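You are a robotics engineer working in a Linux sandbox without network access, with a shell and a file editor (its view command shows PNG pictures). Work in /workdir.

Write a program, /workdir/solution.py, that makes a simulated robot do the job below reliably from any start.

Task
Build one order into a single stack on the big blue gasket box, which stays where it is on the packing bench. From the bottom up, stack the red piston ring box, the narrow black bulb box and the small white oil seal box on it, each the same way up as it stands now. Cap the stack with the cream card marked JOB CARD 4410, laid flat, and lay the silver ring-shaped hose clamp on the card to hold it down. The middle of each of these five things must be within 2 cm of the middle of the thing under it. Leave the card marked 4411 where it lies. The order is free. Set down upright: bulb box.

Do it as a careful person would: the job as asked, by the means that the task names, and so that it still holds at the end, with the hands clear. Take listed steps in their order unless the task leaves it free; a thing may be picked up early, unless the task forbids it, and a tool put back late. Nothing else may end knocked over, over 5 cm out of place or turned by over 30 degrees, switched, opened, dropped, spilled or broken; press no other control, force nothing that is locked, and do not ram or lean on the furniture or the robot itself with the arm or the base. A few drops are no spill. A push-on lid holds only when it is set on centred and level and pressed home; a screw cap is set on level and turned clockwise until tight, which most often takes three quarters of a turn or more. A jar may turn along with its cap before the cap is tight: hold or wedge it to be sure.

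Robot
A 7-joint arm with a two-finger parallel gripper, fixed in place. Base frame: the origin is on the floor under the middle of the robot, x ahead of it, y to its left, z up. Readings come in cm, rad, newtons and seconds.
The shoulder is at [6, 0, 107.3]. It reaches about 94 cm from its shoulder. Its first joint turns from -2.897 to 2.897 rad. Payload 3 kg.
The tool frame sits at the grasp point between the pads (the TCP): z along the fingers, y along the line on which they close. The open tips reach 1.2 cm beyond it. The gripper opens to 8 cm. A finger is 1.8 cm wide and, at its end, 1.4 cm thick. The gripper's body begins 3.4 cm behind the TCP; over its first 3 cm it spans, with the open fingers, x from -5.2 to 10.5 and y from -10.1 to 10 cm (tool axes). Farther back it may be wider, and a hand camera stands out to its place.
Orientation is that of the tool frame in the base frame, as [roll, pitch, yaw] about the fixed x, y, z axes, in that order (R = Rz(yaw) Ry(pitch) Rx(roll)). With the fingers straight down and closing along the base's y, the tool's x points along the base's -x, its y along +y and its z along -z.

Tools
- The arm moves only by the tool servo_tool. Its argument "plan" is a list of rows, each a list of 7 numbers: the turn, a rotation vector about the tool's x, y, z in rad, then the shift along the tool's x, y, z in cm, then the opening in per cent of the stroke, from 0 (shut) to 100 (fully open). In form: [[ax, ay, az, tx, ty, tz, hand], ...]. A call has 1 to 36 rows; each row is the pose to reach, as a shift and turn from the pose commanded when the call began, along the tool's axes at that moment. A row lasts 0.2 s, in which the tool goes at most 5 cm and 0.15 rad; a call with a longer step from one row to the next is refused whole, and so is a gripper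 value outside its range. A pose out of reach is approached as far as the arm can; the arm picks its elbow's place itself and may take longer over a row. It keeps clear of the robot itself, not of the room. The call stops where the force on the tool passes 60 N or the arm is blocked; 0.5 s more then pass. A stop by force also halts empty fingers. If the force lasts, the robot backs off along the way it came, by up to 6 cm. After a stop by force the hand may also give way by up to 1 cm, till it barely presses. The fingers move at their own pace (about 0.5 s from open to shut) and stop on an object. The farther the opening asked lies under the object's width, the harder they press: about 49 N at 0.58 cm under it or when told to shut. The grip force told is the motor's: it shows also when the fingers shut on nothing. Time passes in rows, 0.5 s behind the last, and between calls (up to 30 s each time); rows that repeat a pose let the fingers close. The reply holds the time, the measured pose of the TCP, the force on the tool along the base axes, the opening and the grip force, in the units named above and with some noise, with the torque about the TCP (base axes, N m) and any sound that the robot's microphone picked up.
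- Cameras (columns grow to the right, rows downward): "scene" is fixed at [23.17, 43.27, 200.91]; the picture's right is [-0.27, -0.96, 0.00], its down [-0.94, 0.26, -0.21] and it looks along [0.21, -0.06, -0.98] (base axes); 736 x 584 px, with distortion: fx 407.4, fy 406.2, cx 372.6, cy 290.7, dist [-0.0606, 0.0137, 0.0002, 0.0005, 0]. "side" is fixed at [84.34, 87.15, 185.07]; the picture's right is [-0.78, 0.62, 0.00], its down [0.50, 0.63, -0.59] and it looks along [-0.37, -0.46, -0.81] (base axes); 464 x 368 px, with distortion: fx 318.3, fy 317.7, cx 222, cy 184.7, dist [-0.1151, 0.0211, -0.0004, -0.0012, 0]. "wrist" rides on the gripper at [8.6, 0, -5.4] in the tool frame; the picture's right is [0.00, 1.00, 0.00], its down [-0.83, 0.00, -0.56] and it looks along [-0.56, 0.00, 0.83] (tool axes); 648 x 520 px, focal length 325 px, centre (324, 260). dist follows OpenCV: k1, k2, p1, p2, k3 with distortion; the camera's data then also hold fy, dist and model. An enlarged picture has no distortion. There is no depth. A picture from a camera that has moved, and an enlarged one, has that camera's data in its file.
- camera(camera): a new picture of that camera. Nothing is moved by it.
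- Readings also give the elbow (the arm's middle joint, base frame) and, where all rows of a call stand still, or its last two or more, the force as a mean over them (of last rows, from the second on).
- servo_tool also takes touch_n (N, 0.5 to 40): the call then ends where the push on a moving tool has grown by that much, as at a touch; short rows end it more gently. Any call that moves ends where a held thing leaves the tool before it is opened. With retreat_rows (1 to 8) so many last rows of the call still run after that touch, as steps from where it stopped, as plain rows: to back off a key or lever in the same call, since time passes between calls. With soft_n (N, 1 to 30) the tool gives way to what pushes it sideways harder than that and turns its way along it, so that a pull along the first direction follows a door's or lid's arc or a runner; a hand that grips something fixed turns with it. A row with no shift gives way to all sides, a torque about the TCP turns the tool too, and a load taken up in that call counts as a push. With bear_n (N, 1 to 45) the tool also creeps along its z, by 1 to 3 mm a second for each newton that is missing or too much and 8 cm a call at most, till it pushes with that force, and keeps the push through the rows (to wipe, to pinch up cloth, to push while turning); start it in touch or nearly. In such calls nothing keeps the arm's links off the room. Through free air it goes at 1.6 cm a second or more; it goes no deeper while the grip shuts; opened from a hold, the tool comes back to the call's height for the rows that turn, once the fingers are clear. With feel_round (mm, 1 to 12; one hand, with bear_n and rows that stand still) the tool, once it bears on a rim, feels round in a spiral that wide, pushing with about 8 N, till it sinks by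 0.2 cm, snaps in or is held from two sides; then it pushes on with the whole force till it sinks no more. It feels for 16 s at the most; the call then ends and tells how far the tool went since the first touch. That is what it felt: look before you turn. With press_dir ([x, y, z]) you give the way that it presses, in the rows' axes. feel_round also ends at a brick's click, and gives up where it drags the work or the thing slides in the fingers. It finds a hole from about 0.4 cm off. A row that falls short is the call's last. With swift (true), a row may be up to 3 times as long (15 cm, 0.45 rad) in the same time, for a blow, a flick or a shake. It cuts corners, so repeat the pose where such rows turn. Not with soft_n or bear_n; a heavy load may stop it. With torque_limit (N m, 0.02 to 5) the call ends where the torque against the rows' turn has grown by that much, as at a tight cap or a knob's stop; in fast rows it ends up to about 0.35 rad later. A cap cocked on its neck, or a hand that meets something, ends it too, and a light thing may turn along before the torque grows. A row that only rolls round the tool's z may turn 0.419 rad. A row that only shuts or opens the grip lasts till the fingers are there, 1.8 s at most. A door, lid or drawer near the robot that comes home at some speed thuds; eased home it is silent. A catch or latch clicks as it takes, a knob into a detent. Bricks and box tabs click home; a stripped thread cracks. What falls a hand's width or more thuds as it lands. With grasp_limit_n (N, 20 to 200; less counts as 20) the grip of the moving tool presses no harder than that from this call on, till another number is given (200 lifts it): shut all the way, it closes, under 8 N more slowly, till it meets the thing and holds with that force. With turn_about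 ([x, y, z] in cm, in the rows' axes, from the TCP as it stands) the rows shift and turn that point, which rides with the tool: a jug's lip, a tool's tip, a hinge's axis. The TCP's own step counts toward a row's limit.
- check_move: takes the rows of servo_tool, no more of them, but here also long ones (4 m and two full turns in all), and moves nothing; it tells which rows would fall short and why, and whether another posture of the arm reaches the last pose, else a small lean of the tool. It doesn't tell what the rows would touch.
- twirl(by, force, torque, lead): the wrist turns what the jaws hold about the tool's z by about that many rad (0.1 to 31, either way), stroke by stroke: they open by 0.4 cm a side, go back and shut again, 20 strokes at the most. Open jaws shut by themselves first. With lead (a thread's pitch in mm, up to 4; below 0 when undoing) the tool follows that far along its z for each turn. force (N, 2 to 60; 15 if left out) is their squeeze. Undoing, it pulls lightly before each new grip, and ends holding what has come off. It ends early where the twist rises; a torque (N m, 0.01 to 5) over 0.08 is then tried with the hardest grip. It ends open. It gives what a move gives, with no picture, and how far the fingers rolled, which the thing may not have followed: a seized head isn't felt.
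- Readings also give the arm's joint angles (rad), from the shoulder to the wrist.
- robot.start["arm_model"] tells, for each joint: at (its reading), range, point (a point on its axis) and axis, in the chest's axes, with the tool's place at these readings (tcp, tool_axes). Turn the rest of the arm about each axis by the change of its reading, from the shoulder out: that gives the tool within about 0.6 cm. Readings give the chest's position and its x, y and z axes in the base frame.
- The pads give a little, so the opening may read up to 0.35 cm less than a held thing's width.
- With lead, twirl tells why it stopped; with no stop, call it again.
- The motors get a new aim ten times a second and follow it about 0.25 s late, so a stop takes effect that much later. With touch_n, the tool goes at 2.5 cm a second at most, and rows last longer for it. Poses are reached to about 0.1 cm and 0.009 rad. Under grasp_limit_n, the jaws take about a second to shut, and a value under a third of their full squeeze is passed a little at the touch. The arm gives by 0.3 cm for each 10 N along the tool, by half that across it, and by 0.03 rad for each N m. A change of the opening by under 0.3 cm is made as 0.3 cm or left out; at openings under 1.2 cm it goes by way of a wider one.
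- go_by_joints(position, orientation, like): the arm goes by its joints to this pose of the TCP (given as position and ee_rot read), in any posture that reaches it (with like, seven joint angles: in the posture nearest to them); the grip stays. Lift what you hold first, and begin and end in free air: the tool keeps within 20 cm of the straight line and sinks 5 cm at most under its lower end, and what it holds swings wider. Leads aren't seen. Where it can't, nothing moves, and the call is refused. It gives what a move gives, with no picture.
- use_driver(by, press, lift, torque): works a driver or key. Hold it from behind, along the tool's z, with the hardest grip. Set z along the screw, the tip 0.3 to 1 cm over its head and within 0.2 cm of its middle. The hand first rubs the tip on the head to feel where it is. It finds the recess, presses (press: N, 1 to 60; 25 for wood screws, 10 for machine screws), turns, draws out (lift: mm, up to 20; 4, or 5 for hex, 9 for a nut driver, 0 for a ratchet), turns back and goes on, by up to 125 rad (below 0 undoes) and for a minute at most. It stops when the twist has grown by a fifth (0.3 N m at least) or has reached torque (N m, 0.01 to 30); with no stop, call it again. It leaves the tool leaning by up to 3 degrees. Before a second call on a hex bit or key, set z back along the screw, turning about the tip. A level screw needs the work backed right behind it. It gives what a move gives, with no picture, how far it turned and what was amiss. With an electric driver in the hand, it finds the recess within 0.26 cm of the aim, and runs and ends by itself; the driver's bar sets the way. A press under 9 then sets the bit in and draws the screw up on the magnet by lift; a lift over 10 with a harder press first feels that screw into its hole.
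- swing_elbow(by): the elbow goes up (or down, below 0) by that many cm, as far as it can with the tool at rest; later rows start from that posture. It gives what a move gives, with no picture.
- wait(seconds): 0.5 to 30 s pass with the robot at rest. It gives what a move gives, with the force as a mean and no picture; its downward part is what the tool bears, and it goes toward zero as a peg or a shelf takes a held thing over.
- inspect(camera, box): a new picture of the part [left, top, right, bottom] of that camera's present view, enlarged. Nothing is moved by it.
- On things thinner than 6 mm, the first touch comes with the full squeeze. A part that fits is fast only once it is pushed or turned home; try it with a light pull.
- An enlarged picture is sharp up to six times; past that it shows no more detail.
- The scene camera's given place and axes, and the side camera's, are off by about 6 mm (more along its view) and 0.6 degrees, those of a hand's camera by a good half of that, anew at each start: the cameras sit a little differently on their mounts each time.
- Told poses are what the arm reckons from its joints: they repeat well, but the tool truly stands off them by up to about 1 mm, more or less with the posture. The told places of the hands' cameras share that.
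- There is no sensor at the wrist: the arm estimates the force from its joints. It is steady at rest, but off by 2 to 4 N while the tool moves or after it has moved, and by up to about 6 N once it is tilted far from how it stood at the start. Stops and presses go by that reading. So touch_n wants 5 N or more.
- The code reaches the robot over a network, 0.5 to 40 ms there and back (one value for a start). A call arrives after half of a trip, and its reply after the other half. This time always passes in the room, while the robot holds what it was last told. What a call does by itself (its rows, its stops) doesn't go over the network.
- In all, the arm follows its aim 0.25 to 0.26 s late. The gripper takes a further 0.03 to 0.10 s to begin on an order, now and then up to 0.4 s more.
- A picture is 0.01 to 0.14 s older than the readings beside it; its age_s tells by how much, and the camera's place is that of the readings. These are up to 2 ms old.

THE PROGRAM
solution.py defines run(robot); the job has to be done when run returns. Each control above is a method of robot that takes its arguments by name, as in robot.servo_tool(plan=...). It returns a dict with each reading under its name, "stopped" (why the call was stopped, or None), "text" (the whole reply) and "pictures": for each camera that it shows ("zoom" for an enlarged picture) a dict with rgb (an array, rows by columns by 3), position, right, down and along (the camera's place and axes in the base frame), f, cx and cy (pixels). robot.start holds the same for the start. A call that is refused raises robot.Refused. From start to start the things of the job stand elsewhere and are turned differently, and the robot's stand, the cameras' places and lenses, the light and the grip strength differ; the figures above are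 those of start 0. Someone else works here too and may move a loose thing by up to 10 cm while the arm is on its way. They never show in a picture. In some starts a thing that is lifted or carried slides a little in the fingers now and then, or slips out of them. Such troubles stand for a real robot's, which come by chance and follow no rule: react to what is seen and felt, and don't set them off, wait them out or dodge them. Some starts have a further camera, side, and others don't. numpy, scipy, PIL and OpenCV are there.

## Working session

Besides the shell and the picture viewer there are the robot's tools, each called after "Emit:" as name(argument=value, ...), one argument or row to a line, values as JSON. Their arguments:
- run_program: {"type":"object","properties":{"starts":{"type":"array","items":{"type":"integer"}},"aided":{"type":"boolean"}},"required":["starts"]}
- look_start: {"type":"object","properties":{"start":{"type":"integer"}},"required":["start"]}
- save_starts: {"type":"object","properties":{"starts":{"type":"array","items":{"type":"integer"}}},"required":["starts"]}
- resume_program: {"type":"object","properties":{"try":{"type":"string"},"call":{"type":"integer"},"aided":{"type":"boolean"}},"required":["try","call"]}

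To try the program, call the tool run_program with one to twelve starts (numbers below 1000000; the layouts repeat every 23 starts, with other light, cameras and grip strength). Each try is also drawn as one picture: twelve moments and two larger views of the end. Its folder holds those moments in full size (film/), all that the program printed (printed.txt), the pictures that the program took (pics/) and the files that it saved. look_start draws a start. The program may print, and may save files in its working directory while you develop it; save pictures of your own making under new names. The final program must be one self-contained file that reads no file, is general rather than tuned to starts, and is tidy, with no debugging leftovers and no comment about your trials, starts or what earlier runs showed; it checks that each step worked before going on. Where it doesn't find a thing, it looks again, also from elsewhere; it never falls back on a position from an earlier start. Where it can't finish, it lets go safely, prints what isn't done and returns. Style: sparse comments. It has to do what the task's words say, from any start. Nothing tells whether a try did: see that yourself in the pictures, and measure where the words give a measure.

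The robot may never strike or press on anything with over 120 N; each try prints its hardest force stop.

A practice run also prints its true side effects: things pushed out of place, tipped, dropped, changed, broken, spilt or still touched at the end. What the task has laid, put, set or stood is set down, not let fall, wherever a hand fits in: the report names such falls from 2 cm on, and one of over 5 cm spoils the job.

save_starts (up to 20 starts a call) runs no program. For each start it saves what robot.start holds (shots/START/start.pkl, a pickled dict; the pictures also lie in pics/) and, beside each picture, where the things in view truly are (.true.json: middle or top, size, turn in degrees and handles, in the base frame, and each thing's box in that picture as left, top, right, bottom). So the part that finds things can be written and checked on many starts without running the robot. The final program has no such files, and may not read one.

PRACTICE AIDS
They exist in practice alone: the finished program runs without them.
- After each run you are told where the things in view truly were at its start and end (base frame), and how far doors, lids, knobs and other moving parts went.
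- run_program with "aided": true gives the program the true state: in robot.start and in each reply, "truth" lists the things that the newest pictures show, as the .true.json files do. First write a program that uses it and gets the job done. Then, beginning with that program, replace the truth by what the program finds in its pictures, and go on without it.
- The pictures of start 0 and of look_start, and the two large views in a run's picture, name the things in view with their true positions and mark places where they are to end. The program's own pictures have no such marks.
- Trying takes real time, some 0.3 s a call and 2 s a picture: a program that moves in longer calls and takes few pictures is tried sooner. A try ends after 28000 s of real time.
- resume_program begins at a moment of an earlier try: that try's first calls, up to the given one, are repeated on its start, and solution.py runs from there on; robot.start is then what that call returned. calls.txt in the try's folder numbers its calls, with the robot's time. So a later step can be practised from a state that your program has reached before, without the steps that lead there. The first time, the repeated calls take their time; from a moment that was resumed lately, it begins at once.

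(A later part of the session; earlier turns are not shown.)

```bash
cd /workdir && head -c 29000 src/07_job.py
```

```text
# ---------------------------------------------------------------- the job

CENTRED = 1.3           # a thing farther than this from the middle of its support is put right
LIMIT = 1.9             # the same, where that would mean unstacking
GRIP_FORCES = {RED: 38, CARD: 24, CLAMP: 24}
PINCH_FORCE = 2.4


class Job:
    def __init__(self, robot):
        self.arm, self.kinematics = Arm(robot), Kinematics(robot.start)
        self.shoulder = self.kinematics.shoulder
        bench = rough_bench(View(robot.start["pictures"]["scene"]), self.shoulder, self.shoulder[2] - 19)
        self.scene, self.bench = Scene(self.arm, bench), bench
        self.held, self.hold, self.held_width, self.gripped, self.taken_from = None, None, 0.0, 0.0, None
        self.doubted, self.slipped_at, self.corrections = {}, {}, dict.fromkeys(STACK, 0)

    # -- getting about

    def choose(self, options, from_here=False):
        boxes = self.scene.room_for_arm() + self.scene.others(self.held)
        if from_here:
            options = [(cost, [self.arm.pose, *poses], details) for cost, poses, details in options]
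            return [(cost, poses[1:], details, q) for cost, poses, details, q
                    in self.kinematics.choose(options, boxes, start=self.arm.joints)]
        return self.kinematics.choose(options, boxes, near=self.arm.joints)

    def aloft(self, T):
        """The pose above, from which the arm may swing freely."""
        return lifted(T, max(T[2, 3], self.bench.z + 28 + 9 * abs(T[2, 1])), self.shoulder)

    def rise(self):
        here = self.arm.pose
        if self.aloft(here)[2, 3] > here[2, 3] + 1:
            self.arm.move(shifted(here, UP * min(5, self.aloft(here)[2, 3] - here[2, 3])), self.aloft(here))

    def approach(self, options, what):
        """Takes the best option that the arm can follow, and goes to its first pose."""
        obstacles = self.scene.obstacles(self.held)
        options = [(cost, [self.aloft(poses[0]), *poses], details) for cost, poses, details in options]
        self.rise()
        for _, poses, details, posture in self.choose(options)[:6]:
            if hand_room(route(poses[:2], 3, 1), STROKE, obstacles).min() < 0.5:
                continue
            if self.arm.swing(poses[0], posture) and self.arm.can_follow(*poses[1:]):
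                return poses[1:], details
        raise Setback(f"no way to {what}")

    def go(self, *poses, **options):
        stopped = self.arm.move(*poses, **options)
        if stopped or not self.arm.is_at(poses[-1], 0.8):
            raise Setback(f"a move was cut short ({stopped or 'out of reach'})")

    def feel(self, T, step):
        """Goes toward T until it touches something; returns whether it did."""
        before = None
        while self.arm.move(T, step=step, touch_n=6):
            here = self.arm.pose[:3, 3]
            if np.linalg.norm(T[:3, 3] - here) < 1.1 or (before is not None and np.linalg.norm(here - before) < 0.4):
                return True
            before = here
        return False

    def ease(self, T, step, name):
        """Goes to T beside that thing, where nothing should be in the way."""
        if self.feel(T, step) and not self.arm.is_at(T, 0.3):
            raise Setback(f"the fingers met something at the {name}")

    # -- looking

    def view(self):
        if self.held is None:
            return self.scene.view()
        self.scene.boxes[self.held] = Box(self.arm.pose @ self.hold, self.scene.boxes[self.held].size)
        return self.scene.view(self.scene.boxes[self.held])

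    def look_from(self, eyes):
        """A view from the best of the options (cost, camera's place, tool's axes)."""
        self.approach([(cost, [pose(eye - R @ CAMERA, R)], None) for cost, eye, R in eyes], "a lookout")
        self.arm.rest()
        return self.scene.view()

    def look_at(self, point, aside=0):
        """A view from above the point, or from aside of there."""
        outward, eyes = azimuth(point - self.shoulder), []
        above = np.array([*point[:2], max(self.bench.z + 38, point[2] + 26)])
        for back, turn, lean in itertools.product((0, 5, 10, 16), range(8), (0.25, 0.5, 0.75)):
            eye, R = above + aside - heading(outward) * back, fingers_down(outward + turn * np.pi / 4, lean)
            ray = (point - eye) @ R
            slant = np.arctan2(-ray[0], ray[2])
            if 0.05 < slant < 0.65 and abs(ray[1]) < 0.4 * ray[2]:
                eyes.append((0.08 * back + abs(slant - 0.35), eye, R))
        return self.look_from(eyes)

    def sweep(self, stations):
        """Views from over the bench's front: (side, height, camera's side of the hand, lean) each."""
        middle = self.bench.side(self.shoulder)
        return [self.look_from([(0.05 * back, self.bench.at(8 - back, middle + side, height),
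                                 fingers_down(self.bench.facing + turn, lean)) for back in range(0, 20, 3)])
                for side, height, turn, lean in stations]

    def survey(self, attempt):
        scene = self.scene
        self.arm.opening = 0.4
        self.arm.move(shifted(self.arm.pose, 2 * UP))
        stations = np.array([(0, 36, np.pi, 0), (-12, 36, -np.pi / 2, 0.2), (16, 36, np.pi / 2, 0.2),
                             (36, 42, 0, 0.68), (0, 42, 0, 0.68), (-36, 42, 0, 0.68)])
        views = self.sweep(stations + [6 * np.sin(2 * attempt), 0, 0, 0])
        scene.measure(views)
        for name in STACK:
            if name not in scene.boxes:
                self.locate(name)
        self.tell_cards_apart()
        scene.clutter = fit_clutter(views, self.bench, scene.others())

    def tell_cards_apart(self):
        boxes = self.scene.boxes
        mark = self.scene.read(CARD, self.locate(CARD))
        if mark < 0.4 and self.scene.read(OTHER_CARD, self.locate(OTHER_CARD)) > mark:
            boxes[CARD], boxes[OTHER_CARD] = boxes[OTHER_CARD], boxes[CARD]

    def locate(self, name):
        """Looks where the thing was last felt or seen, then over the whole bench; returns the view that shows it."""
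        scene, sides = self.scene, [0, 22, -22, 42, -42]
        places = [scene.boxes[name].middle] if name in scene.boxes else []
        places += [self.slipped_at.pop(name)] if name in self.slipped_at else []
        while places or sides:
            if places:
                view = self.look_at(places[-1])
                found = scene.track(name, view, places.pop())
                scene.refresh(view, but=name)
                if found:
                    return view
            else:
                view, = self.sweep([(sides.pop(0), 44, 0, 0.75)])
                scene.refresh(view, but=name)
                if scene.find(name, [view], view.eye, [45]):
                    places.append(scene.boxes[name].middle)
        raise Setback(f"the {name} isn't found")

    def examine(self, name):
        """Locates a thing and, if it may have tumbled, sees how it lies: its top bears print, its underside none."""
        scene, view = self.scene, self.locate(name)
        if name not in scene.tumbled:
            return
        middle = scene.boxes[name].middle
        outward = azimuth(middle - self.shoulder)
        scene.fit_freely(name, [view] + [self.look_at(middle, 18 * heading(outward + turn)) for turn in (-2, 2)])
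        box = scene.boxes[name]
        axis = box.T[:3, np.abs(box.size - SIZES[name][2]).argmin()]
        end = heading(azimuth(axis)) * -np.sign(axis @ heading(outward))
        view = self.look_at(box.middle, 22 * end * (abs(axis[2]) < 0.7))
        face = box.stood(axis * np.sign(axis @ (view.eye - box.middle)))
        share = print_share(scene.close_up(name, view), face, scene.others(name))
        up = face.T[:3, 2] * (1 if share is None or share > 0.05 else -1)
        scene.tumbled[name] = up
        if box.height < box.size[2] + 2.2:
            scene.settle(name, view)
            if up[2] > 0.7:
                del scene.tumbled[name]

    def doubt(self, name):
        """Breaks off for a better look, unless that has already shown the thing to be here."""
        middle = self.scene.boxes[name].middle
        if np.linalg.norm(middle - self.doubted.pop(name, np.inf)) > 0.5:
            self.doubted[name] = middle
            self.scene.lost.add(name)
            raise Setback(f"the {name} seems to have been moved")

    def last_look(self, name):
        """Makes sure that the thing is still where it was; returns by how much it seems shifted."""
        shift = self.scene.shift_seen(name, self.view())
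        if shift is not None and np.linalg.norm(shift) < 0.8:
            return shift
        self.doubt(name)
        return np.zeros(3)

    # -- handling

    def shove(self, name, options):
        """Moves a thing with the fingertips, by the best of the pushes or drags."""
        (view, hover, start, *way, _), (self.arm.opening, force) = self.approach(options, f"slide the {name}")
        self.go(view)
        self.last_look(name)
        self.go(hover, shifted(start, 1.2 * UP), step=1.0, touch_n=10)
        if force:
            if not self.feel(shifted(start, -0.8 * UP), 0.2) or abs(self.arm.pose[2, 3] - start[2, 3]) > 0.6:
                raise Setback(f"the fingers don't come down as they should at the {name}")
            lowered = [shifted(T, UP * (self.arm.pose[2, 3] - T[2, 3])) for T in way]
            stopped = self.arm.move(*[self.arm.pose] * 4, *lowered, step=0.15 if name == CARD else 0.4, turn=0.03,
                                    bear_n=force, press_dir=(-UP @ start[:3, :3]).tolist())
        else:
            self.ease(start, 0.2, name)
            stopped = self.arm.move(*way, step=0.5, turn=0.05, touch_n=25)
        self.arm.move(shifted(self.arm.pose, 5 * UP), step=1.0)
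        box, reached = self.scene.boxes[name], min(way, key=lambda T: np.linalg.norm((T - self.arm.pose)[:2, 3]))
        self.scene.boxes[name] = Box(reached @ np.linalg.inv(way[0]) @ box.T, box.size)
        if stopped:
            raise Setback(f"the {name} stuck on its way ({stopped})")
        self.examine(name)

    def ways_out(self, name):
        """Options for a thing's way over the edge: pushed all along, else drawn a little, else pushed back first."""
        scene, bench, box, options = self.scene, self.bench, self.scene.boxes[name], []
        obstacles = scene.others(name) + scene.clutter

        def free(shift):
            return load_room(route([box.T, shifted(box.T, shift)], 1, 1)[1:], box, obstacles).min() > 0.3

        for rear in box.yaw + np.arange(4) * np.pi / 2:
            if np.cos(rear - bench.facing) > -0.2:
                for cost, _, way, _ in self.choose(slides(scene, name, rear))[:4]:
                    options += dearer(pushes(scene, name, way, rear), cost)
            elif bench.depth(box.middle) < 7 and free(-5 * heading(rear)):
                way = np.array([box.T, shifted(box.T, -5 * heading(rear))])
                options += dearer(pushes(scene, name, way, rear), 12)
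        for away in bench.facing + np.arange(-1.5, 1.6, 0.3):
            if bench.depth(box.middle - 5 * heading(away)) > 4 and free(-5 * heading(away)):
                detour = abs(wrap(away - azimuth(box.middle - self.shoulder))) + abs(away - bench.facing)
                options += dearer(drags(scene, name, -5 * heading(away), 14), detour + 6)
        return options

    def centre(self, name, under):
        """Moves a flat box toward the middle of what it lies on."""
        scene, box = self.scene, self.scene.boxes[name]
        shift = (under.middle - box.middle) * [1, 1, 0]
        options = dearer(drags(scene, name, shift, 8), 2.5)
        for rear in box.yaw + np.arange(4) * np.pi / 2:
            if -heading(rear) @ unit(shift) > 0.6:
                way = np.array([box.T, shifted(box.T, heading(rear) * (heading(rear) @ shift))])
                options += pushes(scene, name, way, rear)
        self.shove(name, options)

    def take(self, name, options):
        poses, (opening, width, box) = self.approach(options, f"take the {name}")
        self.arm.opening = opening
        self.go(poses[0])
        across = poses[0][:3, 1]
        poses = shifted(np.array(poses), across * (across @ self.last_look(name)) / 2)
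        self.go(poses[-2], step=1.5)
        self.ease(poses[-1], 0.5, name)
        if name in (BULB, SEAL):
            self.arm.pinch(width + 0.2, PINCH_FORCE)
        else:
            self.arm.jaws(0, rows=7, grasp_limit_n=GRIP_FORCES[name])
        self.held, self.held_width, self.taken_from = name, width, (self.arm.pose, opening, self.scene.boxes[name])
        self.scene.boxes[name], self.hold = box, np.linalg.inv(self.arm.pose) @ box.T
        self.hold[1, 3], self.gripped = 0, self.arm.width
        self.check_hold()

    def check_hold(self):
        if self.held == CARD:
            holding = 0.015 < self.arm.width < 0.4
        else:
            holding = abs(self.arm.width - self.held_width + 0.1) < 0.55 and self.arm.squeeze > 0.8
        if not holding:
            name, self.held = self.held, None
            self.scene.boxes[name] = self.taken_from[2]
            self.slipped_at[name] = np.array([*(self.arm.pose @ self.hold)[:2, 3], self.bench.z])
            self.scene.lose(name)
            self.scene.lost.add(SUPPORT[name])
            raise Setback(f"the {name} isn't in the hand")
        if self.held == RED and self.arm.width > self.gripped + 0.1:      # drooping, it wedges the jaws open
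            self.gripped = np.inf
            raise Setback(f"the {RED} droops in the fingers")

    def carry(self, landings):
        """Brings the held thing above the first pose of the best landing (cost, poses); returns its poses."""
        scene, name, here, options = self.scene, self.held, self.arm.pose, []
        for cost, poses in landings:
            way = crossing(scene, name, self.hold, self.arm.width, here, poses[0], self.shoulder)
            if way:
                turn = np.linalg.norm(gap(here, poses[0])[1])
                options.append((cost + 0.25 * turn + 0.03 * (way[1][2, 3] - poses[0][2, 3]), way + poses, len(way)))
        for _, poses, count, _ in self.choose(options, from_here=True)[:6]:
            if self.arm.can_follow(*poses):
                self.go(poses[0], step=1.0)
                self.check_hold()
                self.go(*poses[1:count], step=2.5, turn=0.1)
                self.check_hold()
                witness = BLUE if name == RED else RED
                over_stack = scene.boxes[witness].inset((poses[count] @ self.hold)[:3, 3]) > 0
                if over_stack and not scene.borne_out(witness, self.view()):
                    self.doubt(SUPPORT[name])
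                return poses[count:]
        raise Setback(f"no way to carry the {name}")

    def let_go(self, opening, box):
        self.arm.jaws(opening, rows=5)
        self.scene.lost.add(self.held)
        self.scene.boxes[self.held], self.held = box, None

    def set_down(self, spot, level, yaws=()):
        """Sets down a thing that is held from above, if it can with one of these yaws."""
        box, landings = self.scene.boxes[self.held], []
        obstacles = [other for other in self.scene.obstacles(self.held) if other.top > level + 0.3]
        opening = min(STROKE, self.held_width + 2.4)
        for yaw in next(iter(yaws), box.yaw) + np.arange(16) * np.pi / 8:
            T = flat([*spot[:2], level + box.size[2] / 2], yaw) @ np.linalg.inv(self.hold)
            poses = [T, backed(T, 6)]
            clear = hand_room(np.array(poses), opening, obstacles).min()
            if clear > 0.5:
                askew = 3 * min((abs(wrap(yaw - wanted)) for wanted in yaws), default=0)
                landings.append((askew + ramp(clear, 3, 0), poses))
        T, _ = self.carry(landings)
        self.feel(T, 0.15)
        self.check_hold()
        self.let_go(opening, Box(T @ self.hold, box.size))
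        self.go(backed(self.arm.pose, 6), step=1.0)

    def tilt_down(self, under):
        """Sets down the box that is held by its faces."""
        box, landings = self.scene.boxes[self.held], []
        obstacles = [other for other in self.scene.obstacles(self.held) if other is not under]
        for toward in self.bench.facing + np.arange(-1.2, 1.3, 0.15):
            poses = tilted_landing(box, self.hold, under.middle, toward, under.top)
            clear = hand_room(np.array(poses), STROKE, obstacles).min()
            if clear > 0.8 and hand_room(route(poses, 0.5, 0.1), STROKE, [under]).min() > 0.3:
                askew = 1.5 * ramp(abs(wrap(toward - under.yaw, np.pi / 2)), 0.15, 0.5)
                landings.append((askew + ramp(clear, 3, 0), poses))
        poses = self.carry(landings)
        if not self.feel(shifted(poses[0], -0.8 * UP), 0.15):
            raise Setback(f"nothing is felt under the {self.held}")
        self.check_hold()
        lying = flat([*under.middle[:2], under.top + box.size[2] / 2], azimuth((poses[0] @ self.hold)[:3, 0]))
        self.let_go(STROKE, Box(lying, box.size))
        self.go(*poses[1:-1], step=0.3, turn=0.03)
        self.go(poses[-1])

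    def lay_card(self, spot, level):
        T, away = self.carry(card_landings(self.scene, self.hold, spot, level))
        self.feel(T, 0.25)
        self.let_go(2.4, Box(shifted(T @ self.hold, -0.22 * UP), self.scene.boxes[CARD].size))
        self.go(away, step=0.7)

    def yaws_under_card(self, spot, level):
        """The yaws that put a box square to the direction from which the level hand comes there most easily."""
        options = [(0, [pose([*(spot - heading(toward) * 5.5)[:2], level], fingers_level(toward, side))], toward)
                   for toward in self.bench.facing + np.arange(-1.2, 0.1, 0.15) for side in (1, -1)]
        return [toward + k * np.pi / 2 for _, _, toward, _ in self.choose(options)[:1] for k in range(4)]

    def by_faces(self, name):
        towards = self.bench.facing + np.arange(-0.7, 0.71, 0.1)
        for _ in range(12):
            options = grips_by_faces(self.scene, name, self.scene.boxes[name], towards)
            if any(cost < 3.5 for cost, *_ in self.choose(options)):
                return self.take(name, options)
            raised = self.scene.boxes[name].top > self.bench.z + SIZES[name][2] + 1
            self.shove(name, pushes_down(self.scene, name) if raised else self.ways_out(name))
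        raise Setback(f"the {name} doesn't come over the edge")

    def grab(self, name):
        if name in (RED, CARD):
            self.by_faces(name)
        elif self.scene.tumbled.get(name, UP)[2] < 0.7:
            self.take(name, grips_to_turn(self.scene, name) + dearer(grips_from_above(self.scene, name), 5))
        else:
            self.take(name, grips_from_above(self.scene, name))

    def park(self, name):
        """Puts a thing on a free spot, clear of the ways of those that have to be slid."""
        scene, bench = self.scene, self.bench
        depths = np.array([OVERHANG_DEPTH + 0.9]) if name == CARD else np.arange(8, 21, 2)
        spots = bench.at(depths[:, None], bench.side(self.shoulder) + np.arange(-44, 45, 2), 0.3).reshape(-1, 3)
        lanes = [self.lane(other) for other in (RED, CARD) if other != name]
        clear = np.min([box.distance(spots) for box in scene.others(name) + scene.clutter + lanes], 0)
        spot = spots[np.argmax(np.minimum(clear, 11) - 0.08 * np.linalg.norm(spots - scene.boxes[name].middle, axis=1))]
        self.grab(name)
        if name == CARD:
            self.lay_card(spot, bench.z)
        else:
            top = scene.tumbled.get(name, UP) @ scene.boxes[name].T[:3, :3]
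            self.set_down(spot, bench.z, [azimuth(-bench.inward) - azimuth(top)] if abs(top[2]) < 0.7 else ())

    def lane(self, name):
        """The ground that a thing, and the fingers behind it, pass on the way to the edge."""
        box, bench = self.scene.boxes[name], self.bench
        reach = np.abs(np.array([bench.inward, bench.left]) @ box.T[:3, :3]) @ box.size / 2
        length = bench.depth(box.middle) + reach[0] + 2.5
        return Box(flat(bench.at(length / 2, bench.side(box.middle), 1), bench.facing), (length, 2 * reach[1], 2))

    def in_the_way(self, name):
        """What has to be put aside before this thing can be stacked, or None."""
        scene, support = self.scene, SUPPORT[name]
        found = [scene.load_on(name), scene.load_on(support, but=name)]
        if name in (RED, CARD) and scene.boxes[name].foot < self.bench.z + 0.5:
            found += [other for other in (BULB, SEAL, CLAMP) if other in scene.boxes
                      and load_room(scene.boxes[other].T, scene.boxes[other], [self.lane(name)]) < 1.0]
        return next(filter(None, found), None)

    def stack(self, name):
        scene, support = self.scene, SUPPORT[name]
        if np.isfinite(scene.offset(name)):
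            self.corrections[name] += 1
            if name == RED:
                return self.centre(RED, scene.boxes[BLUE])
        self.grab(name)
        under = scene.boxes[support]
        if name == RED:
            self.tilt_down(under)
        elif name == CARD:
            self.lay_card(under.middle, under.top)
        else:
            yaws = self.yaws_under_card(under.middle, under.top + SIZES[SEAL][2]) if name == SEAL else ()
            self.set_down(under.middle, under.top, yaws)
        self.locate(name)

    def put_back(self):
        self.check_hold()
        T, opening, box = self.taken_from
        if not self.arm.is_at(T, 0.5):
            self.carry([(0, [T])])
            self.arm.move(T, step=0.2, touch_n=25 if self.held == RED else 6)
        self.let_go(opening, box)

    def put_down(self):
        self.feel(shifted(self.arm.pose, UP * (self.bench.z - self.arm.pose[2, 3])), 0.4)
        self.let_go(STROKE, Box(self.arm.pose @ self.hold, self.scene.boxes[self.held].size))

    def recover(self):
        """Frees the hand after a setback."""
        for free in (self.put_back, self.put_back, self.put_down):
            if self.held:
                with contextlib.suppress(Setback):
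                    free()
        if self.arm.pose[2, 3] < self.bench.z + 25:
            with contextlib.suppress(Setback):
                self.arm.jaws(max(self.arm.width, min(STROKE, self.held_width + 2.4)))
                self.arm.move(backed(self.arm.pose, 5), step=1.0)

    def undone(self):
        """What isn't on its support, or is far enough off its middle to be worth putting right."""
        def limit(name):
            settled = name in self.scene.boxes and self.scene.load_on(name) or self.corrections[name] > 1
            return LIMIT if settled else CENTRED
        return [name for name in STACK[1:] if self.scene.offset(name) > limit(name)]

    def step(self):
        name = self.undone()[0]
        if SUPPORT[name] in self.scene.lost:
            self.locate(SUPPORT[name])
        self.examine(name)
        if self.undone()[:1] == [name]:
            blocker = self.in_the_way(name)
            if blocker:
                self.examine(blocker)
                self.park(blocker)
            elif name in self.scene.tumbled and name in (BULB, SEAL):
                self.park(name)
            else:
                self.stack(name)

    def work(self):
        surveyed, setbacks = False, 0
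        for attempt in range(30):
            if not self.undone() or setbacks > 7:
                break
            try:
                if not surveyed:
                    self.survey(attempt)
                    surveyed = True
                self.step()
                setbacks = 0
            except (Setback, ValueError) as setback:
                print(f"Setback: {setback}.")
                setbacks += 1
                self.recover()
        with contextlib.suppress(Setback):
            self.rise()
        for name in self.undone():
            print(f"Not done: the {name} isn't seen to lie upright and centred on the {SUPPORT[name]}.")


def run(robot):
    Job(robot).work()
```

```bash
cd /workdir && ls runs | tail -30; ls runs/071_start163; cat runs/071_start163/printed.txt; sed -n 36,60p runs/071_start163/calls.txt | cut -c1-260
```

```text
067_start149
067_start150
068_start150
069_start151
069_start152
069_start153
069_start154
069_start155
069_start156
069_start157
069_start158
069_start159
069_start160
069_start161
069_start173
070_start153
071_start162
071_start163
071_start164
071_start165
071_start166
071_start167
071_start168
071_start169
071_start170
071_start171
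072_start150
073_start150
074_start163
075_start150
calls.txt
film
film.png
pics
printed.txt
solution.py
Setback: a move was cut short (stopped in row 12: the force on the tool passed its limit at 60 N (the readings are from after the stop); the commanded pose is now the measured one).
Setback: no way to slide the piston ring box.
Setback: the piston ring box seems to have been moved.
36 71.1 s go_by_joints
37 71.1 s check_move
38 73.2 s servo_tool
39 73.3 s camera
40 79.0 s servo_tool
41 80.9 s servo_tool
42 85.8 s servo_tool
43 87.8 s servo_tool
44 90.1 s servo_tool
45 92.9 s go_by_joints
46 92.9 s check_move
47 93.9 s wait
48 94.0 s camera
49 98.5 s go_by_joints
50 98.5 s check_move
51 101.3 s servo_tool
52 101.3 s camera
53 103.1 s servo_tool
54 106.0 s servo_tool
55 108.1 s servo_tool
56 108.3 s check_move
57 109.8 s servo_tool
58 114.0 s servo_tool
59 114.0 s camera
60 118.8 s servo_tool
```

```bash
cd /workdir && cat src/05_scene.py; cat dev/wrap.py; cat dev/dev.sh dev/ed.py
```

```text
# ---------------------------------------------------------------- what is known

class Scene:
    """The bench and the things on it, as last seen."""

    def __init__(self, arm, bench):
        self.arm, self.bench, self.mount = arm, bench, np.eye(4)
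        self.boxes, self.lost, self.clutter, self.wood = {}, set(STACK), [], None
        self.tumbled = {}       # things that may not be upright, and the way their tops face

    def others(self, name=None):
        return [box for other, box in self.boxes.items() if other != name]

    def room_for_arm(self):
        """The bench, and its back part, where fixtures stand."""
        return [self.bench.block(0, 0), self.bench.block(36, 20)]

    def obstacles(self, name=None):
        return self.room_for_arm() + self.others(name) + self.clutter

    def view(self, held=None):
        view = View(self.arm.picture("wrist"), self.arm.pose, self.arm.width, self.mount)
        if held is not None:
            view.cover(carry_points(held.T, held.frame_points(9) * (1 + 1.5 / held.size)))
        self.balance(view)
        return view

    def close_up(self, name, view):
        """An enlarged picture of a thing that this view, the present one, shows."""
        box = self.boxes[name]
        pixels = view.project(carry_points(box.T, box.frame_points() * 1.25))
        pixels = np.clip(pixels, 0, np.array(view.image.shape[1::-1]) - 1).astype(int)
        return View(self.arm.enlarged("wrist", [*pixels.min(0), *pixels.max(0)]), mount=self.mount)

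    def read(self, name, view):
        view, others = self.close_up(name, view), self.others(name)
        return hollowness(view, refine([view], self.boxes[name], True, others), others)

    def balance(self, view):
        """Takes the wood's colour in this picture as the reference for all others."""
        spots = self.bench.at(np.arange(1.5, 27)[:, None], self.bench.side(view.eye) + np.arange(-50.0, 50))
        colours = view.at(spots)
        bare = np.isfinite(colours[..., 0])
        for box in self.others():
            bare &= ~box.hides(view.eye, spots, 1.5) & (box.inset(spots) < -1.5)
        if bare.sum() > 25:
            self.wood = np.median(colours[bare], 0)
        view.wood = mean(view.image, (0, 1)) if self.wood is None else self.wood

    def spots(self, name, size, around, radius, level=None):
        """Where near that point the thing could stand: on the bench or on another thing."""
        steps = np.arange(-radius, radius + 0.01, 0.25 if name == CLAMP else 0.6)
        points = grid(steps + around[0], steps + around[1], (self.bench.z,))
        depth = self.bench.depth(points)
        free = np.all([depth > -1, depth < 38] + [box.inset(points) < 0 for box in self.clutter], 0)
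        points, others = points[free], self.others(name)
        spots = np.concatenate([points] + [points[box.inset(points) > 0] + UP * (box.top - self.bench.z)
                                           for box in others if 1 < box.top - self.bench.z and box.size[2] < 10])
        overlap = 0 if name in self.tumbled else 1 - min(size[:2]) / 2
        for box in others:
            z = spots[:, 2]
            beside = np.minimum(box.top, z + size[2]) - np.maximum(box.foot, z) > 0.3
            if name in PALE and box.height < 0.3:
                spots = spots[(np.abs(box.foot - z) > 0.3) | (box.inset(spots) < 1 - min(size[:2]) / 2)]
            else:
                spots = spots[~beside | (box.inset(spots) < overlap)]
        return spots if level is None else spots[np.abs(spots[:, 2] - level) < 1]

    def rate(self, name, box, views):
        """How well the views bear the box out, and how much of it each shows."""
        marks = np.array([[contrast(view, likeness(name, view.image - view.wood).astype(np.float32), box.T[None],
                                    box.size, name in PALE, reach, self.others(name), 8)
                           for reach in (0.3, 0.9)] for view in views])[..., 0]
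        scores, shares = marks[:, :, 0].mean(1), marks[:, 0, 1]
        weights = ramp(shares, 0.3, 0.9)
        return scores @ weights / max(weights.sum(), 0.6), shares

    def stances(self, name):
        """The sizes with which the thing may stand."""
        size = self.boxes[name].size if name in self.boxes else SIZES[name]
        return [np.roll(size, k) for k in range(3 if name in self.tumbled and name != CARD else 1)]

    def best_ring(self, views, spots):
        others, pale = self.others(CLAMP), np.zeros(len(spots), bool)
        for box in (self.boxes[other] for other in PALE if other in self.boxes):
            pale |= (box.inset(spots) > 0) & (abs(spots[:, 2] - box.top) < 0.3)
        found = [item for view in views for item in search_ring(view, spots[~pale], others, dark=False)
                 + search_ring(view, spots[pale], others, dark=True)]
        score, box = max(found, key=rank, default=(0, None))
        return box if score > 0.7 else None

    def best(self, name, views, around, radii, level=None):
        """The thing as the views show it within any of these radii, or None; a narrow search is the finer one."""
        if name == CLAMP:
            return self.best_ring(views, self.spots(name, SIZES[name], around, max(radii), level))
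        others, rated = self.others(name), []
        for size, view, radius in itertools.product(self.stances(name), views, radii):
            for _, box in search_box(view, name, size, self.spots(name, size, around, radius, level), others, 2):
                score, shares = self.rate(name, box, views)
                if score > (0.45 if name in PALE else 0.25):
                    showing = [view for view, share in zip(views, shares) if share > 0.3]
                    rated.append((score, refine(showing, box, name in PALE, others, resize=len(showing) > 2)))
        return max(rated, key=rank, default=(0, None))[1]

    def find(self, name, views, *where):
        """Searches for a thing; returns whether it was found."""
        box = self.best(name, views, *where)
        if box is not None:
            self.boxes[name] = box
            self.lost.discard(name)
        return box is not None

    def fit_freely(self, name, views):
        box = self.boxes[name]
        fits = [free_fit(views, name, Box(flat([*box.middle[:2], box.foot + size[2] / 2], box.yaw + turn), size),
                         self.others(name), self.bench.z - 0.2)
                for size in self.stances(name) for turn in (0, np.pi / 2)]
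        self.boxes[name] = max(fits, key=rank)[1]

    def settle(self, name, view):
        """Sets a thing level on what is under it."""
        box, others = self.boxes[name], self.others(name)
        levels = [self.bench.z] + [other.top for other in others if other.inset(box.middle) > 0]
        foot = min(levels, key=lambda level: abs(level - box.foot))
        box = Box(flat([*box.middle[:2], foot + box.size[2] / 2], box.yaw), box.size)
        self.boxes[name] = refine([view], box, name in PALE, others)

    def shift_seen(self, name, view):
        """How far the thing seems shifted in a close view, which may show little of it; None if it is gone."""
        old, others = self.boxes[name], self.others(name)
        if name == CLAMP:
            box = self.best(name, [view], old.middle, [1.8], old.foot)
            return None if box is None else box.middle - old.middle
        near, far = (self.spots(name, old.size, old.middle, radius, old.foot) for radius in (1.8, 8))
        found = search_box(view, name, old.size, near, others) + search_box(view, name, old.size, far, others)
        score, box = max(found, key=rank, default=(0, None))
        if score < 0.2:
            return None
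        box = refine([view], box, name in PALE, others)
        return box.middle - old.middle if abs(wrap(box.yaw - old.yaw, np.pi / 2)) < 0.12 else None

    def borne_out(self, name, view):
        """Whether the few edges that a close view shows of the thing are where they should be."""
        box, image = self.boxes[name], likeness(name, view.image - view.wood).astype(np.float32)
        score, share = contrast(view, image, box.T[None], box.size, False, 0.6, self.others(name), 16)
        return score[0] > 0.2 or share[0] < 0.06

    def lose(self, name):
        self.lost.add(name)
        if name in (RED, BULB, SEAL, CARD):
            self.tumbled.setdefault(name, UP)

    def track(self, name, view, around):
        """Measures a thing anew where it was, or else near that point; returns whether it was found."""
        old = self.boxes[name]
        if name not in self.tumbled and self.find(name, [view], old.middle, [1.8, 6], old.foot):
            return True
        self.lose(name)
        return self.find(name, [view], around, [16])

    def shown(self, name, view):
        """The share of the thing's top rim that the view should show."""
        box = self.boxes[name]
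        points = box.frame_points()
        points = carry_points(box.T, points[points[:, 2] > 0]) + 0.05 * UP
        hidden = np.any([other.hides(view.eye, points) | (other.inset(points) > 0) & (other.foot > box.top - 0.3)
                         for other in self.others(name)], 0)
        return np.mean(np.isfinite(view.at(points)[:, 0]) & ~hidden)

    def refresh(self, view, but=None):
        for name in list(self.boxes):
            if name not in (but, CARTON) and self.shown(name, view) > 0.85:
                self.track(name, view, self.boxes[name].middle)

    def measure(self, views):
        """Calibrates on the first views, and finds all that they show."""
        self.mount = calibrate(views, self.bench)
        fit_edge([view for view in views if self.bench.depth(view.eye) > -4], self.bench)
        self.boxes = {CARTON: fit_carton(views, self.bench)}
        middle = np.mean([view.eye for view in views], 0)
        for name in (BLUE, RED, CARD, OTHER_CARD, SEAL, BULB, CLAMP):
            for view in views:
                self.balance(view)
            self.find(name, views, middle, [80])

    def load_on(self, name, but=None):
        """The topmost of the things that lie on this one, or None."""
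        box = self.boxes[name]
        above = [other for other in STACK[1:] if other in self.boxes and other not in (name, but)
                 and self.boxes[other].foot > box.top - 0.02 - min(0.7, box.height / 3)
                 and box.inset(self.boxes[other].middle) > -1]
        return max(above, key=lambda other: self.boxes[other].top, default=None)

    def offset(self, name):
        """How far the thing is from the middle of what it belongs on."""
        if self.lost & {name, SUPPORT[name]} or name in self.tumbled:
            return np.inf
        box, under = self.boxes[name], self.boxes[SUPPORT[name]]
        stacked = abs(box.foot - under.top) < 0.7 and box.foot > self.bench.z + 0.7
        return np.linalg.norm((box.middle - under.middle)[:2]) if stacked else np.inf
# dev harness: runs the sources with logging (log.txt, views.pkl)
import glob,pickle,time,traceback,warnings
warnings.filterwarnings('ignore')
for _f in sorted(glob.glob('/workdir/src/0*.py')): exec(compile(open(_f).read(),_f,'exec'))
np.set_printoptions(precision=2,suppress=True,linewidth=200)
_NAMES={'piston ring box':RED,'gasket set box':BLUE,'bulb box':BULB,'oil seal box':SEAL,'job card':CARD,'hose clamp':CLAMP}
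_L=open('log.txt','w'); _V=[]; _N=[0]; _T={}; _C=[None]
def log(*a): print(*a,file=_L,flush=True)
import os
_R=np.random.default_rng(); _D={'names':open('/workdir/dev/drop.txt').read().split() if os.path.exists('/workdir/dev/drop.txt') else []}
class Spy:
    def __init__(s,r): s.r=r; s.start=r.start; s.Refused=r.Refused; s.last=None
    def __getattr__(s,k):
        def f(**kw):
            if k=='servo_tool' and _D.get('now') and len(kw['plan'])>8:
                _D['now']=False; P=kw['plan']; r=int(_R.integers(len(P)//4,len(P)-2)); kw['plan']=P[:r]+[p[:6]+[100] for p in P[r:r+2]]; log('!! DROP row',r,'of',len(P))
            _N[0]+=1; o=getattr(s.r,k)(**kw); s.last=o
            if k in('servo_tool','go_by_joints'):
                tt=[f"T{t['centre']} y{t['yaw']:.0f} t{t['tilt']}" for t in o.get('truth',[]) if _NAMES.get(t['name'])==_C[0]][:1] if k=='servo_tool' else []
                ex={a:b for a,b in kw.items() if a not in('plan','position','orientation','like','press_dir')}
                log(f'   #{_N[0]} {k[:5]} t={o["clock"]:.0f} n={len(kw.get("plan",[]))} p={np.array(o["position"])} F={np.array(o["force"]).round(0)} w={o["width"]:.2f} g={o["grasp_force"]:.0f}',*tt,*[f'{a[:5]}={b}' for a,b in ex.items()],('STOP '+str(o['stopped']).replace('the force on the tool changed by as much as was asked','touch').split('; the commanded')[0]) if o['stopped'] else '',*[l for l in o['text'].split('\n') if 'sound' in l.lower() or 'heard' in l.lower()])
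            if k=='check_move' and 'would fall short' in o: log('   check:',o['text'][:300])
            if k=='camera' and 'truth' in o:
                _T.clear()
                for t in o['truth']:
                    n=_NAMES.get(t['name'])
                    if n: _T.setdefault(n,t)
            return o
        return f
def _stage(J,mode):
    a,n,b=J.arm,J.held,J.bench; B=J.scene.boxes[BLUE]; box=J.scene.boxes[n]; T=a.pose; log('!! STAGE',n,mode); faces=n in(RED,CARD)
    g=b.at((np.arange(12,18.)-6*(mode=='tumble'))[:,None],b.side(J.shoulder)+np.arange(-40,40.),.3).reshape(-1,3)
    cl=np.min([x.distance(g) for x in J.scene.others(n)+J.scene.clutter if mode!='lean' or B.inset(x.middle)<0],0)
    sc=np.minimum(cl,10)-.1*np.linalg.norm(g-box.middle,axis=1)-(9*abs(B.inset(g)+(3 if faces else 1.5)) if mode=='lean' else 0)
    spot=g[sc.argmax()]; R=np.eye(3)
    if mode=='flip': R=spin(T[:3,2]*2.9*-np.sign(a.joints[6])) if faces else spin(T[:3,1]*1.3*np.sign(np.cross(T[:3,1],T[:3,0])[2]))
    if mode=='tumble': R=spin(np.cross(UP,T[:3,2])*_R.uniform(.2,.65))
    if mode=='side': R=spin(T[:3,2]*np.pi/2*np.sign(np.cross(T[:3,2],T[:3,0])[2]))
    h={'lean':11 if faces else 8+box.size[2]/2,'flip':13 if faces else 9,'side':7,'tumble':13}[mode]
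    E=pose(spot+UP*h,R@box.T[:3,:3])@np.linalg.inv(J.hold)
    a.move(shifted(T,UP*14),shifted(T,UP*14+8*b.inward*faces),shifted(E,UP*(T[2,3]+14-E[2,3])),E); a.jaws(8); a.move(backed(a.pose,4)); J.check_hold()
def _trace(cls,name):
    g=getattr(cls,name)
    def f(self,*a,**k):
        log(name,*[x for x in a if isinstance(x,str)])
        if name in('stack','park'): _C[0]=a[0]
        if name=='carry':
            key=[x for x in _D['names'] if x.split(':')[0]==self.held.split()[0]]
            if key:
                _D['names'].remove(key[0]); mode=_R.choice(key[0].split(':')[1:] or ['row']); _D['now']=mode=='row'
                if mode!='row': _stage(self,mode)
        return g(self,*a,**k)
    setattr(cls,name,f)
for _n in ('stack','shove','centre','take','carry','let_go','locate','last_look','park','recover','nudge','stand_up','put_back'):
    if hasattr(Job,_n): _trace(Job,_n)
_ch=Job.choose
def _choose(self,options,*a,**k):
    t=time.time(); r=_ch(self,options,*a,**k)
    if len(options) and len(options[0][1])>2: log(f'   choose {len(options)} -> {len(r)}',r and f'cost {r[0][0]:.2f} (least {min(o[0] for o in options):.2f}) q {r[0][3]}',f'{time.time()-t:.1f}s')
    return r
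Job.choose=_choose
_vw=Scene.view
def _view(self,*a,**k):
    pic=self.arm.picture; box=[]
    self.arm.picture=lambda c:(box.append(pic(c)),box[-1])[1]
    v=_vw(self,*a,**k); del self.arm.picture
    p=dict(box[0]); p['rgb']=cv2.imencode('.png',p['rgb'])[1]
    _V.append(dict(n=_N[0],pic=p,tool=self.arm.pose,width=self.arm.width,mount=self.mount,bench=vars(self.bench).copy(),boxes={n:(b.T,b.size) for n,b in self.boxes.items()},truth=dict(_T),wood=v.wood))
    log(f'   #{_N[0]} view'); return v
Scene.view=_view
_be=Scene.best
def _best(self,name,views,*a,**k):
    b=_be(self,name,views,*a,**k); t=_T.get(name)
    if len(views)==1:
        e=None if b is None or not t else b.middle-t['centre']+(.4*heading(np.radians(t['yaw'])) if name==CLAMP else 0)
        if b is None or (e is not None and np.linalg.norm(e)>.3): log('   SEE',name,'NONE' if b is None else f'{b.middle} yaw {np.degrees(b.yaw):.0f} err {e}','truth',t and (t['centre'],t['yaw'],t['tilt']))
    return b
Scene.best=_best
_rd=Scene.read
def _read(self,name,view):
    m=_rd(self,name,view); log('   READ',name,round(float(m),2),self.boxes[name].middle,_T.get(CARD,{}).get('centre')); return m
Scene.read=_read
_ff=Scene.fit_freely
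def _fit(self,name,views):
    t0=time.time(); _ff(self,name,views); b=self.boxes[name]; t=_T.get(name)
    log('   FIT',name,b.middle,b.size,'tilt',round(np.degrees(np.arccos(b.T[2,2]))),'truth',t and (t['centre'],t['tilt']),f'{time.time()-t0:.0f}s')
Scene.fit_freely=_fit
_ps=print_share
def print_share(view,box,others):
    r=_ps(view,box,others); log('   PRINT',r,box.T[:3,2]); cv2.imwrite(f'face{_N[0]}.png',cv2.resize((np.exp(view.image)-12)[...,::-1],(200,200)).clip(0,255).astype(np.uint8)); return r
_print=print
def print(*a,**k):
    if 'file' not in k: _print('>>',*a,file=_L,flush=True)
    _print(*a,**k)
_run=run
def run(robot):
    t=time.process_time()
    try: _run(Spy(robot))
    except Exception: log(traceback.format_exc()); _print(traceback.format_exc()[-700:])
    finally: pickle.dump(_V,open('seen.pkl','wb')); log('cpu',round(time.process_time()-t))
#!/bin/bash
echo "exec(open('/workdir/dev/wrap.py').read())" > /workdir/solution.py
def sub(f,a,b):
    s=open(f).read(); assert s.count(a)==1,(f,a,s.count(a)); open(f,'w').write(s.replace(a,b))
def cut(f,a,b,new):
    s=open(f).read(); i=s.index(a); j=s.index(b,i) if b else len(s); open(f,'w').write(s[:i]+new+s[j:])
G,A,C,F,S,P,J=['src/'+n for n in ('01_geometry.py','02_arm.py','03_camera.py','04_finders.py','05_scene.py','06_plans.py','07_job.py')]
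```

View /workdir/runs/071_start163/film.png

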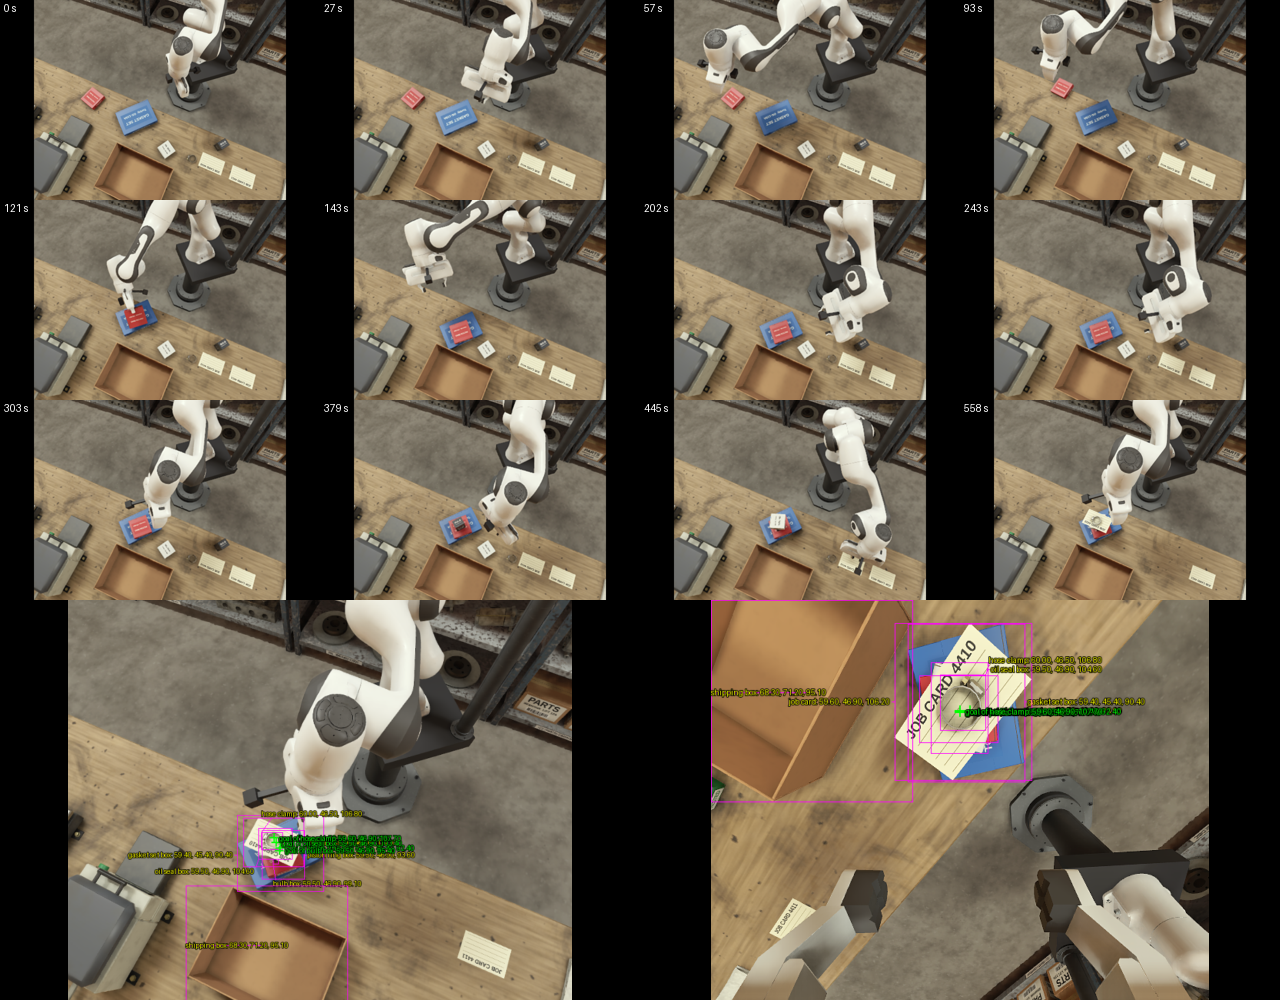

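```bash
cd /workdir && ls runs/071_start163/pics | head -60; cat src/02_arm.py | sed -n 95,212p
```

```text
000_scene.json
000_scene.png
000_side.json
000_side.png
000_wrist.json
000_wrist.png
007_wrist.json
007_wrist.png
011_wrist.json
011_wrist.png
016_wrist.json
016_wrist.png
021_wrist.json
021_wrist.png
026_wrist.json
026_wrist.png
031_wrist.json
031_wrist.png
036_wrist.json
036_wrist.png
037_zoom.json
037_zoom.png
042_wrist.json
042_wrist.png
047_wrist.json
047_wrist.png
059_wrist.json
059_wrist.png
064_wrist.json
064_wrist.png
073_wrist.json
073_wrist.png
087_wrist.json
087_wrist.png
092_wrist.json
092_wrist.png
096_wrist.json
096_wrist.png
101_wrist.json
101_wrist.png
102_zoom.json
102_zoom.png
106_wrist.json
106_wrist.png
110_wrist.json
110_wrist.png
115_wrist.json
115_wrist.png
119_wrist.json
119_wrist.png
124_wrist.json
124_wrist.png
128_wrist.json
128_wrist.png
133_wrist.json
133_wrist.png
138_wrist.json
138_wrist.png
139_zoom.json
139_zoom.png
            first = q if first is None else first
            worst = np.maximum(worst, self.strain(q, boxes))
            keep = reached & np.isfinite(worst)
            which, q, worst, first = which[keep], q[keep], worst[keep], first[keep]
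            if not len(q):
                break
        costs, postures = np.full(len(paths), np.inf), np.zeros((len(paths), 7))
        for k in np.argsort(-worst):
            costs[which[k]], postures[which[k]] = worst[k], first[k]
        return costs, postures

    def choose(self, options, boxes, start=None, near=None):
        """The options (cost, poses, anything) that the arm can follow, best first, with postures."""
        options, found = sorted(options, key=rank), []
        for k in range(0, len(options), 24):
            batch = options[k:k + 24]
            if found and batch[0][0] + 0.3 > found[0][0]:
                break
            costs, postures = self.follow([route(option[1], 6, 0.25) for option in batch], boxes, start)
            if near is not None:
                costs += 0.05 * np.abs(postures - near).sum(1)
            found += [(option[0] + cost, option[1], option[2], q)
                      for option, cost, q in zip(batch, costs, postures) if np.isfinite(cost)]
            found.sort(key=rank)
        return found


def percent(width):
    return float(np.clip(100 * width / STROKE, 0, 100))


class Arm:
    """The robot's controls, in poses and cm."""

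    def __init__(self, robot):
        self.robot, self.reading, self.opening = robot, robot.start, robot.start["width"]

    joints = property(lambda self: np.array(self.reading["joint angles"]))
    width = property(lambda self: self.reading["width"])
    squeeze = property(lambda self: self.reading["grasp_force"])

    @property
    def pose(self):
        return pose(self.reading["position"], Rotation.from_euler("xyz", self.reading["ee_rot"]).as_matrix())

    def _call(self, control, **arguments):
        try:
            return getattr(self.robot, control)(**arguments)
        except self.robot.Refused as refusal:
            raise Setback(f"{control} was refused ({refusal})") from None

    def _rows(self, poses):
        here = self.pose
        return [[*w.tolist(), *d.tolist(), percent(self.opening)] for d, w in (gap(here, T) for T in poses)]

    def move(self, *poses, step=3.0, turn=0.12, **options):
        """Goes through the poses; returns why it was stopped on the way, or None."""
        path = route([self.pose, *poses], step, turn)[1:]
        count = min(35, int(2.5 / turn))
        while len(path):
            part, path = path[:count], path[count:]
            rows = self._rows(route([self.pose, *part], 4.9, 0.145)[1:36])
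            self.reading = self._call("servo_tool", plan=rows + rows[-1:], **options)
            if self.reading["stopped"]:
                return self.reading["stopped"]
        return None

    def can_follow(self, *poses):
        rows = self._rows(route([self.pose, *poses], 12, 0.4)[1:37])
        return "would fall short" not in self._call("check_move", plan=rows)

    def swing(self, T, posture):
        """Goes by the joints; returns whether it arrived."""
        angles = Rotation.from_matrix(T[:3, :3]).as_euler("xyz")
        with contextlib.suppress(Setback):
            self.reading = self._call("go_by_joints", position=T[:3, 3].tolist(), orientation=angles.tolist(),
                                      like=posture.tolist())
        return self.is_at(T, 1.0)

    def is_at(self, T, within):
        d, w = gap(self.pose, T)
        return np.linalg.norm(d) < within and np.linalg.norm(w) < 0.05

    def jaws(self, width, rows=3, **options):
        self.opening = width
        self.reading = self._call("servo_tool", plan=[[0] * 6 + [percent(width)]] * rows, **options)

    def pinch(self, width, force):
        """Closes on a light carton of about that width until it feels that force, or feels it a second time.

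        Asking for a millimetre under its width would crush it, and the jaws' shortest stroke is 3 mm.
        So each stroke is asked as short as can be, and begins where it ends 1 mm further in than any before.
        """
        self.jaws(min(width + 1.0, STROKE - 0.4), grasp_limit_n=20)
        reached, face = min(width + 0.3, STROKE - 0.7), 0
        for _ in range(60):
            here = self.width
            for ask in (0.21, 0.24, 0.29):
                if reached + 0.175 < here < self.width + 0.1 and here - ask > face - 0.04:
                    self.jaws(here - ask)
            if here < self.width + 0.1:
                self.jaws(max(reached + 0.49, here + 0.38), rows=2)
                reached -= 0.01
            elif self.squeeze > (0.9 if face else force) or self.width < width - 0.6:
                return
            elif self.squeeze > 0.9:
                reached = face = self.width
            else:
                reached = min(reached, here - 0.3)

    def rest(self):
        self.reading = self._call("wait", seconds=0.5)

    def picture(self, camera):
        return self._call("camera", camera=camera)["pictures"][camera]

    def enlarged(self, camera, box):
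        return self._call("inspect", camera=camera, box=[int(x) for x in box])["pictures"]["zoom"]
```

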